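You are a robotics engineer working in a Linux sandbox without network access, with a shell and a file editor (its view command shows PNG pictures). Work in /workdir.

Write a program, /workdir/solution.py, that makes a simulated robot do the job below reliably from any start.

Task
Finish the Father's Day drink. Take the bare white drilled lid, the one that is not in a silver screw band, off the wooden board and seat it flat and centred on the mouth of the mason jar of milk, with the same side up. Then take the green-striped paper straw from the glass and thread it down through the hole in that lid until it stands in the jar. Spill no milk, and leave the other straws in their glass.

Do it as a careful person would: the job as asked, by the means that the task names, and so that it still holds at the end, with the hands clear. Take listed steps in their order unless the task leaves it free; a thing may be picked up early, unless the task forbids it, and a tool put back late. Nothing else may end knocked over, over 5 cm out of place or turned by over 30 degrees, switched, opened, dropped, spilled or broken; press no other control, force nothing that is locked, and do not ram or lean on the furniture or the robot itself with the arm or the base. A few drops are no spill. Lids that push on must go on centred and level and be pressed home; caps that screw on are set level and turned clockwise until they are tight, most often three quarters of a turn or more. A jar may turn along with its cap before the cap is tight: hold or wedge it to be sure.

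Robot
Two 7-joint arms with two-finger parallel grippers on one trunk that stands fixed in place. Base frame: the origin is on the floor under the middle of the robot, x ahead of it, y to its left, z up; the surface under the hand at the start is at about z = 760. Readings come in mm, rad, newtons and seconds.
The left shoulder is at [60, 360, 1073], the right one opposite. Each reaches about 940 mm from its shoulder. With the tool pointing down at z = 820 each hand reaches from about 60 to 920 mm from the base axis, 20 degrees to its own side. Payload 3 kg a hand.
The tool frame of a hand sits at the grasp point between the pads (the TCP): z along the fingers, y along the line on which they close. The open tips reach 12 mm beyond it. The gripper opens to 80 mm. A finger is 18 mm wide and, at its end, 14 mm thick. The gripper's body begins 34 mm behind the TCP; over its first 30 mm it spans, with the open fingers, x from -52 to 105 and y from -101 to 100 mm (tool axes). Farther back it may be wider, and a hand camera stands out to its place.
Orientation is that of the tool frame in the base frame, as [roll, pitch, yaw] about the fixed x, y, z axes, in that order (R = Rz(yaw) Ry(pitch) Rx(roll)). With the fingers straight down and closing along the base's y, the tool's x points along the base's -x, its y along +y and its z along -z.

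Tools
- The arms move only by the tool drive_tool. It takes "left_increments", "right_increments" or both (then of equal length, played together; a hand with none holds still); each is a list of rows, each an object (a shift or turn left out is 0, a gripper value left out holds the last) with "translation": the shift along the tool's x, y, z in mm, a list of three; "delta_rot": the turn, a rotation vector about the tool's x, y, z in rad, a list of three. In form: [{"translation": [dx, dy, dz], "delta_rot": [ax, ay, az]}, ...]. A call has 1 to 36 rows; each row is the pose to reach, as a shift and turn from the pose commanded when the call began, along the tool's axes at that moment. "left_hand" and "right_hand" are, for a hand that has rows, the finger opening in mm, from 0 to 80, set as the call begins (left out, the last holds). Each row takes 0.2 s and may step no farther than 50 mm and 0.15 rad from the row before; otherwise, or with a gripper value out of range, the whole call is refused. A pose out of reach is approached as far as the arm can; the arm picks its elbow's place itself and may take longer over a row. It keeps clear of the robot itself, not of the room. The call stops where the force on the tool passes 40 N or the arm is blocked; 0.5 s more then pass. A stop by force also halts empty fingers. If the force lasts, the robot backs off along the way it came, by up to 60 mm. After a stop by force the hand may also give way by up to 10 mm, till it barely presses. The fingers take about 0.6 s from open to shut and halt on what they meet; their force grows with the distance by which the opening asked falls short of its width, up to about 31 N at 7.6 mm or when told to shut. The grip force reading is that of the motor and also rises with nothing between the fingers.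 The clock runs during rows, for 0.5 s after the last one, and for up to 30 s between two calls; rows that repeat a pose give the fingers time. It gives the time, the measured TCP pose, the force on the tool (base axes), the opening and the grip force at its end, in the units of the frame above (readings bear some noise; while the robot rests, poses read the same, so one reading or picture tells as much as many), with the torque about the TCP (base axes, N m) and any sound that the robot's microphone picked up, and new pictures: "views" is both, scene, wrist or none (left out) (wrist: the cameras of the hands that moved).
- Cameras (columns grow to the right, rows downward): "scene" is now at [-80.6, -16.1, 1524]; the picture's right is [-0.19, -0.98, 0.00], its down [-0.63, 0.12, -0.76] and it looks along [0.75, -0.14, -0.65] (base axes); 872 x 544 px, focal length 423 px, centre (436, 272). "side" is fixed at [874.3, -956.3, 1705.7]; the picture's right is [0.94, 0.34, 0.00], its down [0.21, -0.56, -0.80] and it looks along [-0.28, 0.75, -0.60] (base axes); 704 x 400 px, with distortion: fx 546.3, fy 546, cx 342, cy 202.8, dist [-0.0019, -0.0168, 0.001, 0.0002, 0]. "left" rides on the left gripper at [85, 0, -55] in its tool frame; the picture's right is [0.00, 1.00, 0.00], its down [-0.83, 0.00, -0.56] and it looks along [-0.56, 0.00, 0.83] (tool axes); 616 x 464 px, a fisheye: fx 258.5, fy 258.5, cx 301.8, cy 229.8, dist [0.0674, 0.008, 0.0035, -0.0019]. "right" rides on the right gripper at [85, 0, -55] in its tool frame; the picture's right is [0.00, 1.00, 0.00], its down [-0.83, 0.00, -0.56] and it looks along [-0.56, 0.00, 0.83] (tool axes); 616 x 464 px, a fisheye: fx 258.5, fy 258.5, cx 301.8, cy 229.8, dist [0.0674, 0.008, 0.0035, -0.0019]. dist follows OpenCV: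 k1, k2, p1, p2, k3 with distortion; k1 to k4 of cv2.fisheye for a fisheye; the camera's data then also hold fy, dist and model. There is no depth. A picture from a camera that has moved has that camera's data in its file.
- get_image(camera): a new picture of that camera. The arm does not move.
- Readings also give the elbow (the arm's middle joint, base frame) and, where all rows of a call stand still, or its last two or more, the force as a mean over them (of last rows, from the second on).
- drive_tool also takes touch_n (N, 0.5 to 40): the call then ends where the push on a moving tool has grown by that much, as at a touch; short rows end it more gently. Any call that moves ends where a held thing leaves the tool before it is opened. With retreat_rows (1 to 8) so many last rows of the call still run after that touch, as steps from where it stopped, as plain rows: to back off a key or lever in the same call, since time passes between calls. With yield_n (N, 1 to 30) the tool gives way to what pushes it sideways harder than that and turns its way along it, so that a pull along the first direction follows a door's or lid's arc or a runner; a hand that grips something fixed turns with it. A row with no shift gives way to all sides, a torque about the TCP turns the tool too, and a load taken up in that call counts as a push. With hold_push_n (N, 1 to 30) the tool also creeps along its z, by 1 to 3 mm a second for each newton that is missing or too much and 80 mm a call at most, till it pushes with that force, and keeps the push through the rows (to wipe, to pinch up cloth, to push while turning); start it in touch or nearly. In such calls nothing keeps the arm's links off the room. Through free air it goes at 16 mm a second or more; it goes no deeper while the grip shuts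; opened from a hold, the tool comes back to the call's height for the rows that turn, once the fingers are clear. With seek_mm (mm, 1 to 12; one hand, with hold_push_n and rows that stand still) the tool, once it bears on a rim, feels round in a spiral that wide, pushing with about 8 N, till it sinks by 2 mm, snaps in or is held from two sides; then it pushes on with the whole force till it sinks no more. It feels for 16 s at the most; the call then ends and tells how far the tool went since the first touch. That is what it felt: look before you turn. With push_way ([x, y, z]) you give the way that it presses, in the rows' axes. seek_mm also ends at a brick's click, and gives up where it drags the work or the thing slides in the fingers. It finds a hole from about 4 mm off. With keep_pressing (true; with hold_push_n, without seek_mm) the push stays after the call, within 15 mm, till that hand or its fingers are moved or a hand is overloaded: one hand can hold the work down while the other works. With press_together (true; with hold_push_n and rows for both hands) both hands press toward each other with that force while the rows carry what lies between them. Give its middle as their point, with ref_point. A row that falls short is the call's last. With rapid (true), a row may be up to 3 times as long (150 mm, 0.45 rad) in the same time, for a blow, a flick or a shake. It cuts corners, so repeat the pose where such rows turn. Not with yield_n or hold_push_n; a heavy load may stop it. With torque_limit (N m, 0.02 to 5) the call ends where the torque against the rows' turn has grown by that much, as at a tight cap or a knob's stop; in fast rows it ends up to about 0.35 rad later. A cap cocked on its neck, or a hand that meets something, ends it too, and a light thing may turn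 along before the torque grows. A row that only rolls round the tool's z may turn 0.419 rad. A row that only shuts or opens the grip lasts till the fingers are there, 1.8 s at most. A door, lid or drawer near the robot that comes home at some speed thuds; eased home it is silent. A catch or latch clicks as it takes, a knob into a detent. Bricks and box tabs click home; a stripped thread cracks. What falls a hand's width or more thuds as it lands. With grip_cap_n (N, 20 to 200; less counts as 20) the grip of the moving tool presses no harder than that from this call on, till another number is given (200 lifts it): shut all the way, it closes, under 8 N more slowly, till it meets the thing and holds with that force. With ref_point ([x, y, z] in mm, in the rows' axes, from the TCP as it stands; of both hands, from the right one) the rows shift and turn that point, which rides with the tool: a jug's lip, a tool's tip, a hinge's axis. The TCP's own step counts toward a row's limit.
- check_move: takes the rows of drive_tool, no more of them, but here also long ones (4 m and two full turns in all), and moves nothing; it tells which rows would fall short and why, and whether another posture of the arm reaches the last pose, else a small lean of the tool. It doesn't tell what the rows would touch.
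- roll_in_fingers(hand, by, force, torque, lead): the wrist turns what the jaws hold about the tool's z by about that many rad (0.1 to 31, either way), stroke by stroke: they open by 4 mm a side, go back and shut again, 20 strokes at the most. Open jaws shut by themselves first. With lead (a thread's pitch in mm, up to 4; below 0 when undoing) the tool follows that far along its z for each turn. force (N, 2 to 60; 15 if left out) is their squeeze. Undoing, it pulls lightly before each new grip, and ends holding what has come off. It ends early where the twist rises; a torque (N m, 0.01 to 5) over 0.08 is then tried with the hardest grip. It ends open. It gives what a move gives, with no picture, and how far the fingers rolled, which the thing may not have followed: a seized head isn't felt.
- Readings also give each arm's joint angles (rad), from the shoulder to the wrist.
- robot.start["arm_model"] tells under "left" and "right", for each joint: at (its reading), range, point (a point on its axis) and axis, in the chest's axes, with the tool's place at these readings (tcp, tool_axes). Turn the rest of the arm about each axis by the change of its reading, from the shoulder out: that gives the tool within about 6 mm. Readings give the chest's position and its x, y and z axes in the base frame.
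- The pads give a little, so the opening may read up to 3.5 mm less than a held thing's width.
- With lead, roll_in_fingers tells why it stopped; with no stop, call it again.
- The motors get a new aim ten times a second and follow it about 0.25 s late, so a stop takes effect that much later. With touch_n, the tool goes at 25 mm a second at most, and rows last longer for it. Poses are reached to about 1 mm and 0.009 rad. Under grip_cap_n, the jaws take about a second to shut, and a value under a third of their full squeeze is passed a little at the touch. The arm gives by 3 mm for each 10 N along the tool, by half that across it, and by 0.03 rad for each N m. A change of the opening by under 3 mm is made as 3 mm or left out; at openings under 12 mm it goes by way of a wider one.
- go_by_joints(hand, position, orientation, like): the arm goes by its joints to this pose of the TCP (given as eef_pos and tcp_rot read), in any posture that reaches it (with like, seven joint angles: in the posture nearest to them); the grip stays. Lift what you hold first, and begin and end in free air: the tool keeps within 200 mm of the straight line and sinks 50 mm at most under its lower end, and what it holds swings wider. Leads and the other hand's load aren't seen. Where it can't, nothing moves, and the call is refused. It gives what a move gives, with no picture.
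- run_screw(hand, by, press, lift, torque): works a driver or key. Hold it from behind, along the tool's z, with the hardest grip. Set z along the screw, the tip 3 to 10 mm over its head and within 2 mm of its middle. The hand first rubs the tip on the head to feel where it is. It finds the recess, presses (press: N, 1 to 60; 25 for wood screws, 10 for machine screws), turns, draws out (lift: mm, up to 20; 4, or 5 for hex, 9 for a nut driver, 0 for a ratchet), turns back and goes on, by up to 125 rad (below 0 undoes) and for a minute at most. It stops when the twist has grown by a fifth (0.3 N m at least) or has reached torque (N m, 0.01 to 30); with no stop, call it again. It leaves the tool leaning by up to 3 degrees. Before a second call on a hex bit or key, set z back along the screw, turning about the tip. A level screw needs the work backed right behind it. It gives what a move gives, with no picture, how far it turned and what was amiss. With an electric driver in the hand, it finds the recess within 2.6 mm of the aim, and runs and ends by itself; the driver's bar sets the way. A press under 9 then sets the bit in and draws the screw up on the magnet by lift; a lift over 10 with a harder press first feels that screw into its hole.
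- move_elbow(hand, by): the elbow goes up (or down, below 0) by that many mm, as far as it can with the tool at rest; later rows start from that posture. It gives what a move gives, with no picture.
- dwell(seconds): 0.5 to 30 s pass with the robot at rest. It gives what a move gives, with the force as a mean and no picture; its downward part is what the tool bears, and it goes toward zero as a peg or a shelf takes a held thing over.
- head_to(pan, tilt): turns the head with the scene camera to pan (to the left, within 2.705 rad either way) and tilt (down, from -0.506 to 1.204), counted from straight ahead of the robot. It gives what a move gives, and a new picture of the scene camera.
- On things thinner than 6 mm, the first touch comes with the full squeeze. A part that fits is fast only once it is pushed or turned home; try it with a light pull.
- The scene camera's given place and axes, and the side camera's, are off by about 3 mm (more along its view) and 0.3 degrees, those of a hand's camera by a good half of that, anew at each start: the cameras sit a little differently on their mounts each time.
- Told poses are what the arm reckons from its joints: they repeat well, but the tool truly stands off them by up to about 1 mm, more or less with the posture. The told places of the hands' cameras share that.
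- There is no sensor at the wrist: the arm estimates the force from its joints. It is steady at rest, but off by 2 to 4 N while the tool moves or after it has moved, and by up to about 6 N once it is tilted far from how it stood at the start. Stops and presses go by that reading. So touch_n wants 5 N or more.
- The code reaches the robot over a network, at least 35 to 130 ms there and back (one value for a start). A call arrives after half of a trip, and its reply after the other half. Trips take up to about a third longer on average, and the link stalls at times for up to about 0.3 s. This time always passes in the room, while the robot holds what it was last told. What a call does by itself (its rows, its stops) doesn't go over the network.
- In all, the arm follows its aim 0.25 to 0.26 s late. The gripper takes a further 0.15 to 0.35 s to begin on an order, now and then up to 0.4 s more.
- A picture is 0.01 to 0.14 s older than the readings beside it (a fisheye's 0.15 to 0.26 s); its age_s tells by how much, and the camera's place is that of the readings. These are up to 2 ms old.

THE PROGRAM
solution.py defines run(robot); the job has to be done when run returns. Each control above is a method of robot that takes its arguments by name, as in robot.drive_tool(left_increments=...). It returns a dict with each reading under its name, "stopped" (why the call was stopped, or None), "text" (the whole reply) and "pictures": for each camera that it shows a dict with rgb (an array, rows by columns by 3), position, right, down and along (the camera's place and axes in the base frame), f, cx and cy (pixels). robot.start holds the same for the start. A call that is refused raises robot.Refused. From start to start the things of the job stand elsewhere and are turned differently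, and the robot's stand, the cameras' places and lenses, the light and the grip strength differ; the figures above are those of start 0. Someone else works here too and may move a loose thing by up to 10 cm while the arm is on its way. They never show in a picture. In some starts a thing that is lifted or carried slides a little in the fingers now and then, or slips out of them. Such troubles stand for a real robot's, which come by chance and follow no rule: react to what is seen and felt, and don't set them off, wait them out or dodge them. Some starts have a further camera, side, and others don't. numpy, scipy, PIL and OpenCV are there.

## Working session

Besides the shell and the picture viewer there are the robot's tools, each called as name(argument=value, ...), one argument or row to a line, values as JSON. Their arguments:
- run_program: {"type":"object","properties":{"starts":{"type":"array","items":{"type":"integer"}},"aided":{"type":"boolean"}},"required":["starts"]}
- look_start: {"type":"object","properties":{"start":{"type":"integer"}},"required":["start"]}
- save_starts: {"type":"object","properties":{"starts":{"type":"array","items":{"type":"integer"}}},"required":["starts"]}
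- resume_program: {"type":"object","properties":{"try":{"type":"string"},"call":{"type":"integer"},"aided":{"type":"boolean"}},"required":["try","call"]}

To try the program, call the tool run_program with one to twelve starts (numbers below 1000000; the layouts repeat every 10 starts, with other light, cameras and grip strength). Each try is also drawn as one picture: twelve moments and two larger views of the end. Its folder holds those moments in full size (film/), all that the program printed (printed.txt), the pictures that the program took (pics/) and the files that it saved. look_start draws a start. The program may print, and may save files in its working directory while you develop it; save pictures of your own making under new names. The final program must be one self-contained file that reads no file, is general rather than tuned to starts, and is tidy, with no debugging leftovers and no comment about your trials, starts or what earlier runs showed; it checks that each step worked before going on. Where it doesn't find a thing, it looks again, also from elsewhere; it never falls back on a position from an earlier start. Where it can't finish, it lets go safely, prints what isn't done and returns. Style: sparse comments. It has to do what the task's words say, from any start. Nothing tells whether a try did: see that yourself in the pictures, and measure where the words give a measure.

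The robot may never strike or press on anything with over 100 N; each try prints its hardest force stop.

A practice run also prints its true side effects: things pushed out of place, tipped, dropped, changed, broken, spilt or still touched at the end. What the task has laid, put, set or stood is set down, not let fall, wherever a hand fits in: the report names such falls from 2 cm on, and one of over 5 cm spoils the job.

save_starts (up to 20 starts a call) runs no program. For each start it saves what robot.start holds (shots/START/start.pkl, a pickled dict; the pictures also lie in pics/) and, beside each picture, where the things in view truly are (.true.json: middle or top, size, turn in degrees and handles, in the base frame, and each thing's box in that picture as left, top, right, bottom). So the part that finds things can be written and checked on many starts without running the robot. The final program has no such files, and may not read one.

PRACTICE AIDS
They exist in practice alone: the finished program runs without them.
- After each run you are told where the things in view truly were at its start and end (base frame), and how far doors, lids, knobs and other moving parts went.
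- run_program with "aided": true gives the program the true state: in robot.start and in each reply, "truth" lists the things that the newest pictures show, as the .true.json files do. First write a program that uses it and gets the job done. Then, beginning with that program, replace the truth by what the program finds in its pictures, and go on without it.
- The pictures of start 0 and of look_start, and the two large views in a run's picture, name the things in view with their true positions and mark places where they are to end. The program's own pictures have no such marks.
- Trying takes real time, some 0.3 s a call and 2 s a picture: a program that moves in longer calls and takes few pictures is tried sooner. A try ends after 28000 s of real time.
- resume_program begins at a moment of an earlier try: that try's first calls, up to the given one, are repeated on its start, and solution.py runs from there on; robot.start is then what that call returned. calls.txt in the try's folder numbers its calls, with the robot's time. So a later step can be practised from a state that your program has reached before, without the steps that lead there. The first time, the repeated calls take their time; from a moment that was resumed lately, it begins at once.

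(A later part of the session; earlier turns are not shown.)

run_program(
  starts=[25,21,46],
  aided=true,
)

```text
start 25: the program ran to its end; ended at 655 s after 301 calls; force stops 1, the hardest at 40 N; side effects: none; picture: runs/049_start25/film.png
truly, at the start (base frame, mm): drilled jar lid middle [600.0, 170.0, 795.0], turned -90.0 degrees; mason jar middle [512.0, -81.0, 821.0], turned 7.0 degrees; paper straw middle [902.0, -226.0, 858.0], turned -156.0 degrees; bottle cap middle [560.0, -430.0, 977.0], turned -105.0 degrees; original almond milk bottle middle [560.0, -430.0, 871.0], turned -105.0 degrees; clippers handle middle [713.0, -200.0, 765.0], turned to 20.0 degrees (shut 0.0, open 20.0); centre punch middle [716.0, -348.0, 765.0], turned -15.0 degrees; wire clippers middle [749.0, -211.0, 765.0], turned 70.0 degrees; screw band middle [703.0, 83.0, 801.0], turned -15.0 degrees; pilot-holed jar lid middle [703.0, 83.0, 796.0], turned -15.0 degrees; pine backing board middle [641.0, 240.0, 776.0], turned -90.0 degrees; paper straw middle [903.0, -193.0, 859.0], turned 110.0 degrees; paper straw middle [937.0, -227.0, 859.0], turned -70.0 degrees; paper straw middle [938.0, -194.0, 858.0], turned 24.0 degrees
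truly, at the end (base frame, mm): drilled jar lid middle [469.0, 30.0, 762.0], turned 46.0 degrees; mason jar middle [512.0, -81.0, 821.0], turned 7.0 degrees; paper straw middle [902.0, -226.0, 858.0], turned -156.0 degrees; wood shaving middle [582.0, 138.0, 794.0], turned -170.0 degrees; bottle cap middle [560.0, -430.0, 977.0], turned -105.0 degrees; screw band middle [704.0, 83.0, 801.0], turned -15.0 degrees; pilot-holed jar lid middle [704.0, 83.0, 796.0], turned -15.0 degrees; pine backing board middle [641.0, 240.0, 776.0], turned -90.0 degrees; original almond milk bottle middle [560.0, -430.0, 871.0], turned -105.0 degrees; drill chuck middle [803.0, 94.0, 796.0], turned to -0.0 degrees (shut 0.0, open 360.0); clippers handle middle [713.0, -200.0, 765.0], turned to 20.0 degrees (shut 0.0, open 20.0); wire clippers middle [749.0, -211.0, 765.0], turned 70.0 degrees; drill speed switch middle [865.0, 31.0, 794.0], slid to 0.0 (shut 0.0, open 9.0); drill trigger middle [892.0, 105.0, 795.0], slid to -0.0 (shut 0.0, open 7.0); drill direction switch middle [899.0, 81.0, 798.0], slid to 4.0 (shut -4.0, open 4.0); cordless drill middle [918.0, 105.0, 794.0], turned 153.0 degrees
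truly, parts that move: clippers handle turns from 0 (shut) to 20 (open) degrees: 20 at the start, 20 to 20 on the way, 20 at the end; drill chuck turns from 0 (shut) to 360 (open) degrees: -0 at the start, -0 to -0 on the way, -0 at the end; drill speed switch slides from 0 (shut) to 9 (open) mm: 0 at the start, 0 to 0 on the way, 0 at the end; drill direction switch slides from -4 (shut) to 4 (open) mm: 4 at the start, 4 to 4 on the way, 4 at the end; drill trigger slides from 0 (shut) to 7 (open) mm: -0 at the start, -0 to -0 on the way, -0 at the end
0 left False t 92.2 J [-0.257, -0.583, 0.08, 2.452, 0.045, 1.271, -0.206] [-0.126, -0.586, -0.026, 2.457, -0.019, 1.264, -0.143]
    [470.5  30.8 762. ] [469.0, 30.0, 762.0] 180
1 right None t 131.6 J [-0.262, -0.583, 0.086, 2.454, 0.049, 1.271, -0.204] [0.255, 0.569, 0.478, 2.126, -0.503, 0.553, 1.892]
    [470.4  31.2 762. ] [469.0, 30.0, 762.0] 180
2 left None t 165.8 J [0.183, 0.475, 0.449, 2.272, -0.452, 0.476, -0.576] [-0.164, -0.579, 0.002, 2.454, 0.002, 1.267, -0.162]
    [470.4  30.9 762. ] [469.0, 30.0, 762.0] 180
Traceback (most recent call last):
  File "solution.py", line 947, in run
    try: _run(Spy(robot))
         ~~~~^^^^^^^^^^^^
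  File "solution.py", line 879, in run
    print(S.run(), SEEN['drilled jar lid'])
          ~~~~~^^
  File "solution.py", line 901, in g
    r = f(*a, **k); say(name, fmt(list(a)) if args else '', '->', fmt(r), TRUTH(name)); return r
  File "solution.py", line 586, in run
    raise Failed('the lid would not sit centred on the jar')
<run_path>.Failed: the lid would not sit centred on the jar

t=655 pics=101 real=1150

start 21: the program ran to its end; ended at 392 s after 155 calls; force stops 0; side effects: lid was pushed out of place; jar/cap was pushed out of place; picture: runs/049_start21/film.png
truly, at the start (base frame, mm): drilled jar lid middle [650.0, 220.0, 795.0], turned -90.0 degrees; mason jar middle [604.0, -231.0, 821.0], turned -24.0 degrees; paper straw middle [952.0, -176.0, 858.0], turned -156.0 degrees; bottle cap middle [610.0, -380.0, 977.0], turned -105.0 degrees; screw band middle [753.0, 133.0, 801.0], turned -15.0 degrees; pilot-holed jar lid middle [753.0, 133.0, 796.0], turned -15.0 degrees; pine backing board middle [691.0, 290.0, 776.0], turned -90.0 degrees; original almond milk bottle middle [610.0, -380.0, 871.0], turned -105.0 degrees; drill chuck middle [853.0, 144.0, 796.0], turned to -0.0 degrees (shut 0.0, open 360.0); drill speed switch middle [915.0, 81.0, 794.0], slid to 0.0 (shut 0.0, open 9.0)
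truly, at the end (base frame, mm): drilled jar lid middle [605.0, -230.0, 882.0], turned 166.0 degrees; mason jar middle [604.0, -231.0, 821.0], turned -24.0 degrees; paper straw middle [952.0, -176.0, 858.0], turned -156.0 degrees; bottle cap middle [610.0, -380.0, 977.0], turned -105.0 degrees; original almond milk bottle middle [610.0, -380.0, 871.0], turned -105.0 degrees; centre punch middle [766.0, -298.0, 765.0], turned -15.0 degrees; clippers handle middle [763.0, -150.0, 765.0], turned to 20.0 degrees (shut 0.0, open 20.0); wire clippers middle [799.0, -161.0, 765.0], turned 70.0 degrees; kitchen scale tare button middle [764.0, -520.0, 779.0], slid to -0.0 (shut 0.0, open 2.0); kitchen scale middle [850.0, -465.0, 769.0], turned -90.0 degrees; paper straw middle [953.0, -143.0, 859.0], turned 110.0 degrees; paper straw middle [987.0, -177.0, 859.0], turned -70.0 degrees; paper straw middle [988.0, -144.0, 858.0], turned 24.0 degrees; straw glass middle [970.0, -160.0, 813.0], turned -90.0 degrees; chalk marker middle [632.0, 581.0, 768.0], turned -86.0 degrees; screw band middle [481.0, 20.0, 769.0], turned 15.0 degrees
truly, parts that move: drill chuck turns from 0 (shut) to 360 (open) degrees: -0 at the start, -0 to -0 on the way, -0 at the end; drill speed switch slides from 0 (shut) to 9 (open) mm: 0 at the start, 0 to 0 on the way, 0 at the end; clippers handle turns from 0 (shut) to 20 (open) degrees: 20 at the start, 20 to 20 on the way, 20 at the end; kitchen scale tare button slides from 0 (shut) to 2 (open) mm: -0 at the start, -0 to -0 on the way, -0 at the end; drill trigger slides from 0 (shut) to 7 (open) mm: -0 at the start, -0 to -0 on the way, -0 at the end; drill direction switch slides from -4 (shut) to 4 (open) mm: 4 at the start, 4 to 4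 on the way, 4 at the end
0 left False t 95.5 J [-0.148, -0.581, -0.01, 2.454, -0.005, 1.267, -0.154] [-0.017, -0.585, -0.119, 2.452, -0.07, 1.272, -0.094]
    [472.9  30.1 762. ] [472.0, 31.0, 768.0] 179
1 right True t 183.8 J [-0.143, -0.579, -0.016, 2.452, -0.009, 1.274, -0.154] [-0.033, -0.588, -0.105, 2.457, -0.065, 1.267, -0.099]
    [752.  134.2 795. ] [561.0, 12.0, 762.0] 0
2 left True t 268.6 J [-0.148, -0.579, -0.01, 2.452, -0.007, 1.271, -0.152] [-0.014, -0.585, -0.122, 2.452, -0.068, 1.269, -0.096]
    [561.8  10.2 762. ] [562.0, 12.0, 762.0] 0
[ 605.4 -231.8  882. ] {'name': 'drilled jar lid', 'centre': [605.0, -230.0, 882.0], 'size': [68.0, 68.0, 4.0], 'yaw': 166.0, 'tilt': 0, 'foot_top_z': [880.0, 884.0]}
t=392 pics=42 real=787

start 46: the program ran to its end; ended at 479 s after 217 calls; force stops 0; side effects: none; picture: runs/049_start46/film.png
truly, at the start (base frame, mm): drilled jar lid middle [600.0, 220.0, 795.0], turned -90.0 degrees; mason jar middle [495.0, -94.0, 821.0], turned -82.0 degrees; paper straw middle [902.0, -176.0, 858.0], turned -156.0 degrees; bottle cap middle [560.0, -380.0, 977.0], turned -105.0 degrees; original almond milk bottle middle [560.0, -380.0, 871.0], turned -105.0 degrees; centre punch middle [716.0, -298.0, 765.0], turned -15.0 degrees; clippers handle middle [713.0, -150.0, 765.0], turned to 20.0 degrees (shut 0.0, open 20.0); wire clippers middle [749.0, -162.0, 765.0], turned 70.0 degrees
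truly, at the end (base frame, mm): drilled jar lid middle [495.0, -95.0, 882.0], turned 105.0 degrees; mason jar middle [495.0, -94.0, 821.0], turned -82.0 degrees; paper straw middle [902.0, -176.0, 858.0], turned -156.0 degrees; bottle cap middle [560.0, -380.0, 977.0], turned -105.0 degrees; original almond milk bottle middle [560.0, -380.0, 871.0], turned -105.0 degrees; clippers handle middle [713.0, -150.0, 765.0], turned to 20.0 degrees (shut 0.0, open 20.0); wire clippers middle [749.0, -162.0, 765.0], turned 70.0 degrees; screw band middle [666.0, 104.0, 801.0], turned -15.0 degrees; pilot-holed jar lid middle [667.0, 104.0, 796.0], turned -15.0 degrees; centre punch middle [716.0, -298.0, 765.0], turned -15.0 degrees
truly, parts that move: clippers handle turns from 0 (shut) to 20 (open) degrees: 20 at the start, 20 to 20 on the way, 20 at the end; drill chuck turns from 0 (shut) to 360 (open) degrees: -0 at the start, -0 to -0 on the way, -0 at the end; drill speed switch slides from 0 (shut) to 9 (open) mm: 0 at the start, 0 to 0 on the way, 0 at the end; drill trigger slides from 0 (shut) to 7 (open) mm: -0 at the start, -0 to -0 on the way, -0 at the end; drill direction switch slides from -4 (shut) to 4 (open) mm: 4 at the start, 4 to 4 on the way, 4 at the end
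0 left False t 93.3 J [-0.007, -0.59, -0.131, 2.457, -0.073, 1.267, -0.094] [-0.035, -0.583, -0.103, 2.452, -0.065, 1.271, -0.103]
    [469.4  30.8 762. ] [470.0, 29.0, 762.0] 180
1 right None t 130.6 J [-0.01, -0.586, -0.124, 2.454, -0.075, 1.269, -0.094] [0.33, 0.543, 0.408, 2.133, -0.41, 0.541, 1.829]
    [566.   25.8 762. ] [567.0, 24.0, 762.0] 180
2 left True t 184.2 J [-0.007, -0.586, -0.127, 2.454, -0.075, 1.269, -0.094] [-0.051, -0.585, -0.093, 2.454, -0.052, 1.269, -0.112]
    [596.7  22.7 762. ] [598.0, 21.0, 762.0] 180
[493.6 -93.7 882. ] {'name': 'drilled jar lid', 'centre': [495.0, -95.0, 882.0], 'size': [68.0, 68.0, 4.0], 'yaw': 105.0, 'tilt': 0, 'foot_top_z': [880.0, 884.0]}
t=479 pics=58 real=890
```

```bash
cd /workdir; ls; ls dev; cat dev/a_base.py dev/b_rings.py
```

```text
dev
dev_old1
pics
runs
shots
solution.py
start0
a_base.py
b_rings.py
build.sh
c_straw.py
common.py
d_job.py
e1.py
e10.py
e11.py
e12.py
e13.py
e14.py
e15.py
e16.py
e17.py
e18.py
e19.py
e2.py
e3.py
e4.py
e5.py
e6.py
e7.py
e8.py
e9.py
keys.py
lib0.py
lib1.py
main.py
p1.py
p2.py
p3.py
tr.sh
v1.py
v2.py
v3.py
v4.py
v5.py
v6.py
v7.py
view.py
x1.py
x2.py
x3.py
x4.py
x5.py
x6.py
z_dbg.py
"""Seats the drilled lid on the mason jar and threads the green-striped straw through its hole."""
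from contextlib import suppress
from functools import cached_property
from itertools import chain

import cv2
import numpy as np
from scipy import ndimage, optimize
from scipy.spatial.transform import Rotation

# Lengths are in mm, angles in rad.
TABLE = 760.0
BOARD = TABLE + 33
MILK, NECK, MOUTH = TABLE + 70, TABLE + 108, TABLE + 120
JAR_FLOOR = TABLE + 5
JAR_RADIUS, GLASS_RADIUS = 40.0, 70.0
LID_RADIUS, LID_MIDDLE, HOLE_RADIUS = 34.0, 2.0, 4.0
STRAW_LENGTH, STRAW_RADIUS, STRIPE_PITCH = 197.0, 3.0, 20.0
WORKTOP = (300, -520), (900, 480)

UP = np.array([0.0, 0.0, 1.0])
CAMERA = np.array([85.0, 0.0, -55.0])
FINGERTIP, PALM = 12.0, 34.0
REACH = 780.0
CLEAR = TABLE + 270


class Failed(Exception):
    pass


def unit(v):
    return np.asarray(v, float) / np.linalg.norm(v)


def at(point, z):
    return np.array([point[0], point[1], z], float)


def apart(a, b):
    return np.hypot(a[0] - b[0], a[1] - b[1])


def heading(v):
    return np.arctan2(v[1], v[0])


def level(angle):
    return np.array([np.cos(angle), np.sin(angle), 0.0])


def turn(vector):
    return Rotation.from_rotvec(vector).as_matrix()


def swing(a, b):
    """The shortest rotation vector that takes the direction a to b."""
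    axis = np.cross(a, b)
    sine = np.linalg.norm(axis)
    return axis * np.arctan2(sine, np.dot(a, b)) / max(sine, 1e-9)


def wrapped(angle):
    return (angle + np.pi) % (2 * np.pi) - np.pi


def down(yaw=0.0, lean=0.0):
    """Fingers down with the camera opposite to the heading yaw, leaning towards that heading."""
    return turn(yaw * UP) @ turn([0, -lean, 0]) @ np.diag([-1.0, 1.0, -1.0])


def along(axis, yaw):
    return turn(swing(-UP, axis)) @ down(yaw)


def room(pos, yaw, centre, radius):
    """The gap, seen from above, between the body of a hand that points down and a round thing."""
    x, y, _ = down(yaw).T @ (centre - pos)
    return np.hypot(max(-52 - x, x - 120, 0), max(abs(y) - 101, 0)) - radius


class View:
    """One picture with the geometry of its camera."""

    def __init__(self, picture):
        self.eye = np.array(picture['position'], float)
        self.axes = np.array([picture[k] for k in ('right', 'down', 'along')], float)
        self.focal = np.array([picture['f'], picture.get('fy', picture['f'])])
        self.middle = np.array([picture['cx'], picture['cy']])
        self.lens = [*picture['dist'][::-1], 1.0] if picture.get('model') == 'fisheye' else None
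        self.log = np.log(picture['rgb'].astype(np.float32) + 12)
        self.grey = cv2.GaussianBlur(self.log.mean(-1), (0, 0), 0.6)

    @cached_property
    def green(self):
        """How green each pixel is against the picture's own white, from 0 to 1."""
        colour = cv2.GaussianBlur(self.log, (0, 0), 0.6)
        some = colour[::4, ::4].reshape(-1, 3)
        colour = colour - np.median(some[some.mean(-1) >= np.median(some.mean(-1))], 0)
        return np.clip((colour[..., 1] - np.maximum(colour[..., 0], colour[..., 2]) - 0.04) / 0.2, 0, 1)

    def project(self, points):
        p = (points - self.eye) @ self.axes.T
        if self.lens is None:
            return self.middle + self.focal * p[..., :2] / np.maximum(p[..., 2:], 1e-3)
        r = np.maximum(np.hypot(p[..., 0], p[..., 1]), 1e-9)
        angle = np.arctan2(r, p[..., 2])
        bent = angle * np.polyval(self.lens, np.minimum(angle, 1.5) ** 2)
        return self.middle + self.focal * p[..., :2] * (bent / r)[..., None]

    def sample(self, points, image=None):
        pixels = np.moveaxis(self.project(points), -1, 0)[::-1]
        return ndimage.map_coordinates(self.grey if image is None else image, pixels, order=1, mode='nearest')


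class Hand:
    def __init__(self, robot, side):
        self.robot, self.side = robot, side
        self.outward = 1 if side == 'left' else -1
        self.shoulder = np.array([60.0, 360.0 * self.outward, 1073.0])
        self.home = np.array([430.0, 420.0 * self.outward, TABLE + 380])
        self.posture = list(robot.start[side + '_joint angles'])
        self.read(robot.start)
        self.aim = self.pos, self.rot
        self.way_back = None

    def read(self, reply):
        self.pos = np.array(reply[self.side + '_eef_pos'], float)
        self.rot = Rotation.from_euler('xyz', reply[self.side + '_tcp_rot']).as_matrix()
        self.opening = reply[self.side + '_opening']
        self.squeeze = reply[self.side + '_grip_force']

    def bearing(self, point):
        return heading(point - self.shoulder)

    def reaches(self, point):
        return apart(point, self.shoulder) < REACH

    def twist(self, pos, yaw):
        """How far a yaw takes the last joint from the middle of its range."""
        return wrapped(yaw - self.bearing(pos) + 0.78 * self.outward)

    def wrist(self, pos, rot):
        """Lean and yaw of an orientation, the yaw on the branch that the last joint can follow."""
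        lean = swing(-UP, rot[:, 2])
        yaw = heading(-(turn(-lean) @ rot)[:, 0])
        return lean, self.twist(pos, yaw) - self.twist(pos, self.bearing(pos)) + self.bearing(pos)

    def drive(self, rows, opening=None, **options):
        options[self.side + '_increments'] = rows
        if opening is not None:
            options[self.side + '_hand'] = float(opening)
        reply = self.robot.drive_tool(**options)
        self.read(reply)
        return not reply['stopped']

    def travel(self, legs, opening=None, **options):
        """Goes through (position, orientation, step) legs; tells whether the last pose was reached."""
        poses = [self.aim]
        for pos, rot, step in legs:
            start, start_rot = poses[-1]
            (lean0, yaw0), (lean1, yaw1) = self.wrist(start, start_rot), self.wrist(pos, rot)
            angle = np.linalg.norm(lean1 - lean0) + abs(yaw1 - yaw0)
            count = int(max(np.linalg.norm(pos - start) / step, angle / 0.14)) + 1
            for k in np.arange(1, count + 1) / count:
                poses.append((start + k * (pos - start),
                              turn(lean0 + k * (lean1 - lean0)) @ down(yaw0 + k * (yaw1 - yaw0))))
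        for first in range(1, len(poses), 35):
            part = poses[first:first + 35]
            origin, axes = self.aim
            rows = [{'translation': (axes.T @ (pos - origin)).tolist(),
                     'delta_rot': Rotation.from_matrix(axes.T @ rot).as_rotvec().tolist()} for pos, rot in part]
            free = self.drive(rows + rows[-1:], opening, **options)
            pos, rot = part[-1]
            shift, skew = self.pos - pos, Rotation.from_matrix(rot.T @ self.rot).as_rotvec()
            miss = max(np.linalg.norm(shift), 100 * np.linalg.norm(skew))
            # Rows count from the commanded pose; the readings scatter round it, so they only nudge its estimate.
            trust = 0.25 if free and miss < 1.5 else 1.0
            self.aim = pos + trust * shift, rot @ turn(trust * skew)
            if not free or miss > 6:
                return False
        return True

    def move(self, pos, rot=None, step=40.0, opening=None, **options):
        return self.travel([(pos, self.aim[1] if rot is None else rot, step)], opening, **options)

    def fly(self, pos, rot, opening=None):
        """Goes to a pose over the top of everything on the table."""
        here, now = self.aim
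        legs = [(at(here, CLEAR), now, 40.0)] if here[2] < CLEAR - 1 and apart(here, pos) > 20 else []
        if pos[2] < CLEAR - 1 and apart(here, pos) > 20:
            legs.append((at(pos, CLEAR), rot, 45.0))
        return self.travel(legs + [(pos, rot, 45.0)], opening)

    def park(self):
        """Goes aside, and there returns to the posture in which the arm started."""
        if np.linalg.norm(self.pos - self.home) > 10:
            self.fly(self.home, down())
            if self.pos[2] > CLEAR + 30:
                with suppress(self.robot.Refused):
                    self.read(self.robot.go_by_joints(hand=self.side, position=self.home.tolist(),
                                                      orientation=[np.pi, 0, np.pi], like=self.posture))
                self.aim = self.pos, self.rot

    def grip(self, opening, rows=2):
        self.drive([{}] * rows, opening)

    def release(self, opening, retreat):
        self.way_back = None
        self.grip(opening)
        self.move(self.aim[0] - retreat * self.rot[:, 2], step=12)

    def put_back(self):
        """Takes whatever is still held back to where it came from."""
        if self.way_back:
            (pos, rot, _), *rest = self.way_back
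            here, now = self.aim
            height = max(here[2], pos[2])
            self.travel([(at(here, height), now, 20), (at(pos, height), rot, 40), (pos, rot, 20)])
            self.travel(rest, touch_n=8)
            self.release(min(self.opening + 20, 80), 60)

    def look(self):
        return View(self.robot.get_image(camera=self.side)['pictures'][self.side])


def grid(low, high, cell, z):
    x, y = np.meshgrid(np.arange(low[0], high[0], cell), np.arange(low[1], high[1], cell), indexing='ij')
    return np.stack([x, y, np.full_like(x, z)], -1)


def around(point, half):
    return point[:2] - half, point[:2] + half


def ring_map(plan, radius, cell, faint):
    """For each cell of a plan view, how well the edges at this radius run round it."""
    gx, gy = np.gradient(cv2.GaussianBlur(plan, (0, 0), 0.7), cell)
    strength = gx * gx + gy * gy + faint * faint
    half = int(radius / cell + 4)
    x, y = np.mgrid[-half:half + 1, -half:half + 1] * cell
    weight = np.exp(-0.5 * ((np.hypot(x, y) - radius) / (0.7 * cell)) ** 2)
    weight = weight / weight.sum() * np.exp(2j * np.arctan2(y, x))
    return (cv2.filter2D((gx * gx - gy * gy) / strength, -1, weight.real.astype(np.float32))
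            + cv2.filter2D(2 * gx * gy / strength, -1, weight.imag.astype(np.float32)))


def ring_peaks(views, area, rings, count=1, cell=1.5):
    """The best centres in an area for a set of (height, radius, faint edge, weight) rings, with scores."""
    score = 0
    for z, radius, faint, weight in rings:
        points = grid(*area, cell, z)
        for view in views:
            score = score + weight / len(views) * ring_map(view.sample(points), radius, cell, faint)
    peaks = []
    for _ in range(count):
        best = np.unravel_index(score.argmax(), score.shape)
        peaks.append((score[best], points[best]))
        score[np.linalg.norm(points - points[best], axis=-1) < 40] = -1
    return peaks


def lid_rings(z):
    return [(z + 1, LID_RADIUS - 0.5, 0.012, 1.0), (z, HOLE_RADIUS, 0.03, 0.5)]


JAR_AFAR = [(MILK, 35.0, 0.004, 1.0), (MOUTH - 1, 30.5, 0.004, 1.0)]
JAR_ABOVE = [(NECK, 27.5, 0.012, 1.0)]


def concentric(view, guess, inner, outer, span=3.0):
    """The centre near a guess round which the edges between two radii are sharpest, and that sharpness."""
    angles = np.linspace(0, 2 * np.pi, 72, endpoint=False)
    radii = np.arange(inner, outer, 0.3)
    spokes = np.stack([np.cos(angles), np.sin(angles), 0 * angles], -1)[:, None] * radii[:, None]

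    def blur(shift):
        slope = np.gradient(view.sample(guess + [*shift, 0] + spokes), 0.3, axis=1)
        return -np.mean(np.mean(slope / np.hypot(slope, 0.02), 0) ** 2)

    steps = np.arange(-span, span + 0.1)
    start = np.array(min(((x, y) for x in steps for y in steps), key=blur))
    fit = optimize.minimize(blur, start, method='Nelder-Mead', options={
        'xatol': 0.02, 'fatol': 1e-4, 'initial_simplex': start + [[0, 0], [0.5, 0], [0, 0.5]]})
    return guess + [*fit.x, 0], -fit.fun


def hole_near(view, guess, span=3.0):
    return concentric(view, guess, HOLE_RADIUS - 1, HOLE_RADIUS + 1.5, span)


def jar_from_above(view, guess):
    score, centre = ring_peaks([view], around(guess, 70), JAR_ABOVE, cell=1.0)[0]
    centre, sharpness = concentric(view, centre, 24, 34)
    return centre if score > 0.5 and sharpness > 0.15 else None


def lid_from_above(view, guess):
    score, centre = ring_peaks([view], around(guess, 70), lid_rings(guess[2]), cell=1.0)[0]
    centre, sharpness = hole_near(view, centre)
    return centre if score > 0.6 and sharpness > 0.3 else None


def lid_from_side(view, guess):
    return ring_peaks([view], around(guess, 150), lid_rings(guess[2]))[0][1]


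def seal_shows(view, centre):
    """Whether a lid shows the red sealing ring of its underside."""
    redness = view.log[..., 0] - view.log[..., 1]
    spokes = np.array([level(angle) for angle in np.arange(0, 2 * np.pi, 0.1)])
    seal, middle = (np.median(view.sample(centre + radius * spokes, redness)) for radius in (LID_RADIUS - 3, 18))
    return seal - middle > 0.2


def jar_shift(before, after, jar):
    """How far the jar's body seems to have moved between two pictures from about the same place."""
    def detail(view, half):
        plan = view.sample(grid(*around(jar, half), 0.5, TABLE))
        return cv2.GaussianBlur(plan, (0, 0), 1.5) - cv2.GaussianBlur(plan, (0, 0), 6)

    match = cv2.matchTemplate(detail(after, 58), detail(before, 48), cv2.TM_CCOEFF_NORMED)
    best = np.array(np.unravel_index(match.argmax(), match.shape))
    return 0.5 * np.linalg.norm(best - (np.array(match.shape) - 1) / 2) if match.max() > 0.5 else np.inf
```

```bash
cd /workdir; cat dev/d_job.py
```

```text
class LidStep:
    LOOKOUTS = [((540, 200), (540, -200)), ((680, 260), (680, -130)), ((420, 140), (420, -280))]
    ACROSS = -np.pi / 2
    SQUEEZED = 2 * LID_RADIUS - 8

    def __init__(self, robot, hands):
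        self.robot, self.hands = robot, hands
        self.overview = [View(robot.start['pictures'][name]) for name in ('scene', 'left', 'right')]
        self.jar = self.jar_picture = self.carrier = None
        self.trim = 0.0

    def other(self, hand):
        return self.hands[hand is self.hands[0]]

    def hand_for(self, point):
        """The hand that does the carrying if it reaches the point, with the other one out of its way."""
        first = self.carrier or self.hands[0]
        hand = first if first.reaches(point) else min(self.hands, key=lambda h: apart(point, h.shoulder))
        self.other(hand).park()
        return hand

    def overviews(self):
        """The latest wide pictures while they hold, then new ones from one lookout after another."""
        if self.overview:
            yield self.overview
        for spots in self.LOOKOUTS:
            for hand, spot in zip(self.hands, spots):
                hand.fly(at(spot, TABLE + 370), down(), 80)
            scene = View(self.robot.get_image(camera='scene')['pictures']['scene'])
            self.overview = [scene] + [hand.look() for hand in self.hands]
            yield self.overview

    def pinpoint(self, hand, guess, measure):
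        """Looks straight down on a thing twice, half a turn apart, so that the camera's offset cancels."""
        found = []
        for side in (1, -1):
            for _ in range(3):
                rot = down(hand.bearing(guess) + side * np.pi / 2)
                hand.fly(guess + 205 * UP - rot @ CAMERA, rot, 80)
                centre = measure(hand.look(), guess)
                if centre is None:
                    return None
                guess, beside = centre, apart(centre, guess) > 8
                if not beside:
                    break
            found.append(centre)
        return np.mean(found, 0) if apart(*found) < 12 else None

    def find_jar(self):
        for views in self.overviews():
            self.carrier = None
            guess = ring_peaks(views, WORKTOP, JAR_AFAR)[0][1]
            hand = self.hand_for(guess)
            jar = self.pinpoint(hand, at(guess, NECK), jar_from_above)
            if jar is not None:
                self.jar, self.carrier = at(jar, MOUTH + LID_MIDDLE), hand
                hand.fly(self.jar + 18 * UP, down(self.ACROSS))
                self.jar_picture = hand.look()
                if apart(ring_peaks([self.jar_picture], around(jar, 80), JAR_AFAR)[0][1], jar) < 10:
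                    return
        raise Failed('the mason jar was not found')

    def find_lid(self):
        for views in self.overviews():
            peaks = [peak for z in (BOARD, TABLE, MOUTH)
                     for peak in ring_peaks(views, WORKTOP, lid_rings(z + LID_MIDDLE), count=2)]
            for score, guess in sorted(peaks, key=lambda peak: -peak[0])[:3]:
                if score > 0.4:
                    lid = self.pinpoint(self.hand_for(guess), guess, lid_from_above)
                    if lid is not None:
                        return lid
        raise Failed('the drilled lid was not found')

    def grasp_pose(self, hand, lid, setbacks=0):
        """A pose that holds a lid by its rim with the hand clear of the jar; another one after each setback."""
        pos = lid + (FINGERTIP - LID_MIDDLE) * UP
        if lid[2] > MOUTH:
            return pos, down(self.ACROSS)
        yaws = self.ACROSS + np.array([0, 2, -2, 4, 1, -1, 3, -3]) * np.pi / 4
        yaws = [yaw for yaw in yaws if abs(hand.twist(pos, yaw)) < 2.7 and room(pos, yaw, self.jar, JAR_RADIUS) > 3]
        yaw = yaws[setbacks % len(yaws)] if yaws else heading(self.jar - pos)
        return pos + min(room(pos, yaw, self.jar, JAR_RADIUS) - 3, 0) * level(yaw), down(yaw)

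    def way_down(self, pos, rot):
        return [(at(pos, self.jar[2] + 30), rot, 0), (pos + 10 * UP, rot, 5), (at(pos, TABLE + 6), rot, 1.5)]

    @staticmethod
    def holds_lid(hand):
        return hand.squeeze > 8 and hand.opening > LID_RADIUS

    def pick_lid(self, hand, lid, setbacks):
        """Grips the lid; gives its middle in tool axes and whether it is upside down, or None."""
        grasp, rot = self.grasp_pose(hand, lid, setbacks)
        hand.fly(at(grasp, CLEAR), rot, 80)
        if not hand.move(grasp + 35 * UP, rot, step=5, touch_n=10):
            return None
        view = hand.look()
        seen = lid_from_side(view, lid)
        if apart(seen, lid) > 9 or not hand.move(grasp + 6 * UP, step=5, touch_n=10):
            return None
        if lid[2] < MOUTH:
            # The lid is thin, so the fingertips have to rest on what it lies on.
            hand.move(grasp - 5 * UP, step=1, touch_n=5)
            if abs(hand.pos[2] - grasp[2]) > 4:
                return None
            grasp[2] = hand.pos[2] - 0.5
        hand.move(grasp, step=8)
        offset = np.array([(lid - hand.pos) @ rot[:, 0], 0, FINGERTIP - LID_MIDDLE])
        hand.grip(self.SQUEEZED, 4)
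        if not self.holds_lid(hand):
            return None
        hand.way_back = self.way_down(grasp, rot)
        return offset, seal_shows(view, seen)

    def turn_over(self, giver, taker, lid, offset):
        """Passes the lid from fingertips to fingertips, which leaves it the other way up, and lays it down again."""
        spot, way = at((500, 0), TABLE + 350), np.array([0.0, taker.outward, 0.0])
        give, take = along(way, self.ACROSS), along(-way, 0)
        here, now = giver.aim
        if (giver.travel([(at(here, CLEAR), now, 40), (spot - give @ offset, give, 40)]) and self.holds_lid(giver)
                and taker.travel([(spot + 120 * way, take, 40), (spot + 30 * way, take, 30)], opening=80)
                and taker.move(spot + 6 * way, step=5, touch_n=10)):
            taker.grip(self.SQUEEZED, 4)
        if self.holds_lid(taker):
            giver, taker = taker, giver
            giver.way_back = self.way_down(*self.grasp_pose(giver, lid))
        taker.release(80, 100)
        taker.park()
        if self.holds_lid(giver):
            giver.put_back()
        giver.park()

    def seat_lid(self, hand, offset):
        """Carries the held lid to the jar and sets it down there; tells whether it did."""
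        (here, now), rot = hand.aim, down(self.ACROSS)
        goal = self.jar - rot @ offset + self.trim * rot[:, 1]
        height = max(here[2], goal[2] + 7) + 10
        there = hand.travel([(at(here, height), now, 40), (at(goal, height), rot, 45), (goal + 7 * UP, rot, 10)])
        if not there or not self.holds_lid(hand):
            return False
        if jar_shift(self.jar_picture, hand.look(), self.jar) > 3:
            hand.put_back()
            self.find_jar()
            return False
        goal -= at(hand.pos - hand.aim[0], 0)
        if hand.travel([(goal + 5 * UP, rot, 4), (goal - 6 * UP, rot, 1.5)], touch_n=5):
            return False
        hand.release(80, 18)
        return True

    def advance(self, hand, lid, offset, upside_down):
        """Seats the held lid, turns it over, or lays it within reach of the hand that is needed for either."""
        needed = self.other(hand) if upside_down else self.carrier
        if needed is hand:
            return self.seat_lid(hand, offset)
        if needed.reaches(lid):
            self.turn_over(hand, needed, lid, offset)
        else:
            way = at(needed.shoulder - lid, 0)
            place = lid + unit(way) * (np.linalg.norm(way) - REACH + 15)
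            hand.way_back = self.way_down(*self.grasp_pose(hand, at(place, max(lid[2], BOARD))))
        return False

    def run(self):
        """Gives the middle of the seated lid."""
        self.find_jar()
        lid, setbacks = None, 0
        for attempt in range(12):
            lid = self.find_lid() if lid is None else lid
            hand = self.hand_for(lid)
            grasp, self.overview = self.pick_lid(hand, lid, setbacks), None
            if grasp and self.advance(hand, lid, *grasp):
                lid = self.pinpoint(hand, self.jar, lid_from_above)
                miss = np.inf if lid is None else apart(lid, self.jar)
                if miss < 1.4 + 0.2 * attempt:
                    return lid
                if miss < 5:
                    self.trim += 0.7 * (self.jar - lid) @ down(self.ACROSS)[:, 1]
                continue
            if self.holds_lid(hand):
                hand.put_back()
            hand.release(80, 30)
            lid, setbacks = None, setbacks + (grasp is None)
        raise Failed('the lid would not sit centred on the jar')


class StrawStep:
    SEARCH = [(850, -200), (600, -200), (850, 200), (600, 200)]
    DEPTH, HOVER = 25.0, STRAW_LENGTH + 20
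    AIMS = [[(0, 0), (0, 0), (0, 0.9), (0, -0.9)],
            [(0, 0), (0.8, 0), (-0.8, 0), (0, 1.6)],
            [(0, -1.6), (0.9, 1.3), (-0.9, -1.3), (-0.9, 1.3), (0.9, -1.3)]]

    def __init__(self, hands, lid):
        self.watcher, self.holder = self.hands = hands
        self.hole = lid
        self.glass = self.into_glass = self.lid_watched = self.lid_below = None

    def share_work(self, point):
        """The right hand takes the straw, unless it lies well to the left, and the other one watches."""
        left, right = self.hands
        far = apart(point, right.shoulder) > max(apart(point, left.shoulder), REACH) or point[1] > 120
        self.holder, self.watcher = (left, right) if far else (right, left)
        self.watcher.park()

    def upright(self, roll=0.0):
        return down(-self.holder.outward * (np.pi / 2 + roll))

    def grasp_yaw(self, pos, axis):
        """A yaw at which the jaws close level on a leaning straw, so that they do not press it against the glass."""
        return min(heading(axis) + np.array([0, np.pi]), key=lambda yaw: abs(self.holder.twist(pos, yaw)))

    def search(self):
        """Likely straws, seen from three sides round one place after another."""
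        for place in self.SEARCH * 2:
            place, views = at(place, TABLE), []
            self.share_work(place)
            for back, aside in ((150, -140), (280, 0), (150, 140)):
                eye = place + [-back, aside, 370]
                rot = down(heading(place - eye) / 2, 0.2)
                self.holder.fly(eye - rot @ CAMERA, rot, 80)
                views.append(self.holder.look())
            yield from green_lines(views, around(place, 280))

    def study(self, top, axis):
        """Looks at a likely straw from close by, over half a turn; gives its upper end and direction, or None."""
        self.share_work(top)
        hand, views = self.holder, []
        spot, way = (top - 70 * axis, axis) if standing(axis) else (at(top + 90 * axis, CLEAR), -UP)
        yaw = self.grasp_yaw(spot, axis)
        twist = hand.twist(spot, yaw)
        roll = -np.copysign(min(np.pi, 2.7 + abs(twist)), twist)
        for part in (1, 0.5, 0):
            hand.fly(spot, along(way, yaw + part * roll), 26)
            views.append(hand.look())
        line = fit_straw(views, top, axis, 0, 130 if standing(axis) else 180)
        if line:
            top, axis = line
            return top - max(green_end(view, top, -axis, -40) for view in views) * axis, axis
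        return None

    def find_straw(self, expected):
        for line in chain(expected, self.search()):
            line = self.study(*line)
            if line:
                return line
        raise Failed('the green-striped straw was not found')

    def in_jar(self, top, axis):
        if not standing(axis):
            return False
        crossing = top + axis * (self.hole[2] - top[2]) / axis[2]
        return apart(crossing, self.hole) < 10 and (top + STRAW_LENGTH * axis)[2] < JAR_FLOOR + 12

    def pinch(self):
        """Asks for just the straw's width, as less would crush it, till the jaws' scatter gives a light, sure hold."""
        hand = self.holder
        for stroke in range(60):
            hand.grip(12.5, 1)
            hand.grip(2 * STRAW_RADIUS)
            if hand.squeeze > 0.9 and hand.opening - hand.squeeze / 4 < 5.3 + stroke / 150:
                return True
            if hand.squeeze < 0.5 and hand.opening < 5.2:
                break
        return False

    def draw_straw(self, top, axis):
        """Takes a standing straw by its top, eases it off the rim and draws it out along its own line."""
        self.sight_hole()
        hand, rot = self.holder, along(axis, self.grasp_yaw(top, axis))
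        hand.fly(top - 70 * axis, rot, 26)
        if not hand.move(top - 20 * axis, rot, step=25):
            return False
        view = hand.look()
        line = fit_straw([view], top, axis, 0, 100)
        if not line or np.linalg.norm(line[0] - top) > 5 or not -14 < green_end(view, line[0], -line[1], -40) < 6:
            return False
        grasp = top + self.DEPTH * axis
        if not (hand.move(grasp, rot, step=8) and self.pinch()):
            hand.release(26, 90)
            return False
        eased = grasp - 15 * axis + 7 * (UP - axis[2] * axis)
        out, over = eased - 120 * axis, self.hole + self.HOVER * UP
        if self.glass is None:
            self.glass = top + 125 * axis
            self.into_glass = [(out, rot, 0), (eased, rot, 5), (grasp, rot, 5)]
        hand.way_back = self.into_glass
        height = max(out[2], over[2])
        hand.travel([(eased, rot, 5), (out, rot, 15), (at(out, height), rot, 30), (over, self.upright(), 40)])
        return True

    def gather_straw(self, top, axis):
        """Pinches a lying straw across, near the end that has more room, and hangs it from the fingers."""
        hand, grasps = self.holder, []
        for end, way in ((top, axis), (top + (STRAW_LENGTH - 4) * axis, -axis)):
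            grasp, yaw = end + 28 * way + (FINGERTIP - STRAW_RADIUS) * UP, heading(way)
            gaps = [room(grasp, yaw, self.hole, JAR_RADIUS), REACH + 60 - apart(grasp, hand.shoulder)]
            gaps += [] if self.glass is None else [room(grasp, yaw, self.glass, GLASS_RADIUS)]
            if min(gaps) > 0 and abs(hand.twist(grasp, yaw)) < 2.8:
                grasps.append((min(*gaps, 60) - grasp[2], grasp, yaw))
        for _, grasp, yaw in sorted(grasps, key=lambda option: -option[0]):
            hand.fly(at(grasp, CLEAR), down(yaw), 22)
            if hand.move(grasp + 15 * UP, step=5, touch_n=10):
                hand.move(at(grasp, max(grasp[2] - 14, TABLE + FINGERTIP - 3)), step=1, touch_n=5)
                hand.move(at(grasp, hand.pos[2] + 0.6))
                if self.pinch():
                    self.hang_straw()
                    return True
            hand.release(22, 30)
        return False

    def hang_straw(self):
        """Sweeps the crosswise straw round the other hand's shut fingertips till it hangs down."""
        holder, watcher = self.holder, self.watcher
        across = np.array([0.0, watcher.outward, 0.0])
        peg = at((480, 0), CLEAR + 40) + 70 * across
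        arc = [peg - 18 * across + 140 * (np.sin(a) * UP - np.cos(a) * across) for a in np.linspace(-0.25, np.pi / 2, 9)]
        holder.fly(arc[0], self.upright())
        watcher.move(peg + 60 * across + 30 * UP, down(heading(-across), 0.9), opening=0)
        watcher.move(peg, step=20)
        holder.travel([(pos, self.upright(), 15) for pos in arc[1:]])
        watcher.move(peg + 200 * across)
        watcher.grip(80)
        holder.way_back = self.into_glass
        self.sight_hole()

    def clear_view(self, hand, poses):
        """Stays in the first pose that shows the hole well; the lid is a mirror and hides it from some sides."""
        for least in (0.7, 0.45):
            for pos, rot in poses:
                if hand.move(pos, rot):
                    view = hand.look()
                    hole, sharpness = hole_near(view, lid_from_side(view, self.hole), span=4)
                    if sharpness > least:
                        return view, hole
        raise Failed('the hole in the lid could not be seen')

    def sight_hole(self):
        """Sets both hand cameras on the hole, crosswise, and places it where their lines of sight meet."""
        holder, watcher = self.holder, self.watcher
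        for _ in range(3):
            over = self.hole + self.HOVER * UP
            holder.fly(over, self.upright())
            view, self.hole = self.clear_view(holder, [(over, self.upright(roll)) for roll in (0, 0.3, -0.3)])
            if apart(self.hole, over) < 15:
                break
        sights = [(view, self.hole)]
        self.lid_below = holder.aim, self.hole
        poses = []
        for facing in watcher.outward * np.array([-0.8, -1.0, -0.55]):
            rot = down(facing, 0.9)
            poses.append((self.hole - 200 * level(facing) + 95 * UP - rot @ CAMERA, rot))
        watcher.move(poses[0][0] + [0, 120 * watcher.outward, 20], poses[0][1])
        sights.append(self.clear_view(watcher, poses))
        self.lid_watched = sights[1][1]
        # An oblique view places the hole exactly only across its line of sight.
        sides = [unit(np.cross(UP, hole - view.eye)) for view, hole in sights]
        self.hole = np.linalg.solve([*sides, UP], [sides[0] @ sights[0][1], sides[1] @ sights[1][1], self.hole[2]])

    def sight_straw(self):
        """The held straw's tip and direction with both hands' pictures, or None if it is not in the fingers."""
        hand = self.holder
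        views = [hand.look(), self.watcher.look()]
        fan = [hand.rot @ [np.sin(a), 0, np.cos(a)] for a in np.arange(-0.6, 0.61, 0.04)]
        axis = max(fan, key=lambda way: stripes(views[1], hand.pos, way, np.arange(30, 150), np.arange(-5, 6))[0].sum())
        line = fit_straw(views, hand.pos, axis, 15, 90)
        line = line and fit_straw(views, *line, 15, 215)
        if not line:
            return None
        point, axis = line
        return point + (green_end(views[1], point, axis, 80) + 3) * axis, axis, views

    def aim_straw(self, beside):
        """Stands the held straw upright over the hole; gives the pose to start down from and a picture, or None."""
        hand = self.holder
        for _ in range(10):
            sight = self.sight_straw() or self.sight_straw()
            if sight is None:
                return None
            tip, axis, views = sight
            gap, tilt = tip[2] - self.hole[2], swing(axis, -UP)
            start = self.hole + [*beside, 11] - turn(tilt) @ (tip - hand.pos)
            rot = turn(tilt) @ hand.rot
            if gap < 5:
                hand.move(hand.aim[0] + (15 - gap) * UP)
            elif apart(lid_from_side(views[1], self.hole), self.lid_watched) > 6:
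                self.sight_hole()
            elif apart(tip, self.hole) > 2.5 or np.linalg.norm(tilt) > 0.012:
                hand.move(start + 3 * UP, rot, step=15)
            else:
                return start, rot, views[0]
        raise Failed('the straw could not be aimed at the hole')

    def probe_hole(self, start, rot, view):
        """Lowers the tip through the lid; a straw that misses the hole slides up in the fingers or meets the palm."""
        hand = self.holder
        before = stripe_pattern(view, hand.pos, hand.rot[:, 2])
        lowest = at(start, self.hole[2] + STRAW_LENGTH - PALM)
        hand.travel([(start, rot, 4), (lowest + 5 * UP, rot, 4)])
        slide = pattern_shift(before, stripe_pattern(hand.look(), hand.pos, hand.rot[:, 2]))
        if abs(slide) < 2 and hand.move(lowest - 7 * UP, rot, step=1, touch_n=7):
            sight = self.sight_straw()
            if sight and apart(sight[0], self.hole) < 4:
                return True
        hand.move(start + 12 * UP, rot, step=10)
        return False

    def feed_straw(self):
        """Brings the tip into the hole; gives the pose from which it went in, or None if the straw is lost."""
        for count, aims in enumerate(self.AIMS):
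            if count:
                self.sight_hole()
            for beside in aims:
                aim = self.aim_straw(beside)
                if aim is None:
                    self.holder.way_back = None
                    return None
                if self.probe_hole(*aim):
                    return aim[:2]
        raise Failed('the straw would not go through the hole')

    def stand_straw(self, start, rot):
        """Lowers the straw to the jar's floor, where it may slide in the fingers, and lets go."""
        hand, watcher = self.holder, self.watcher
        watcher.move(watcher.aim[0] + [0, 160 * watcher.outward, 20])
        bottom = at(start, JAR_FLOOR + STRAW_LENGTH - PALM + 4)
        if not any(hand.move(bottom, rot, step=5, touch_n=8) for _ in range(3)) and hand.pos[2] > bottom[2] + 25:
            raise Failed('the straw would not go down into the jar')
        hand.release(30, 60)
        pose, lid = self.lid_below
        hand.move(*pose)
        if apart(lid_from_side(hand.look(), lid), lid) > 4:
            print('Not done: the lid has shifted from the middle of the jar')

    def run(self):
        expected = []
        for attempt in range(7, -1, -1):
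            top, axis = self.find_straw(expected)
            if self.in_jar(top, axis):
                return
            take = self.draw_straw if standing(axis) else self.gather_straw
            pose = attempt and take(top, axis) and self.feed_straw()
            expected = []
            if pose:
                self.stand_straw(*pose)
                expected = [(at(self.hole, JAR_FLOOR + STRAW_LENGTH), -UP)]
        raise Failed('the straw could not be brought to the jar')


def run(robot):
    hands = Hand(robot, 'left'), Hand(robot, 'right')
    undone = 'the lid is not seated and the straw is not in the jar'
    try:
        lid = LidStep(robot, hands).run()
        undone = 'the straw is not in the jar'
        StrawStep(hands, lid).run()
    except (Failed, robot.Refused) as reason:
        print(f'Not done: {undone} ({reason})')
    for hand in sorted(hands, key=lambda hand: hand.way_back is not None):
        with suppress(robot.Refused):
            hand.put_back()
            hand.park()
```

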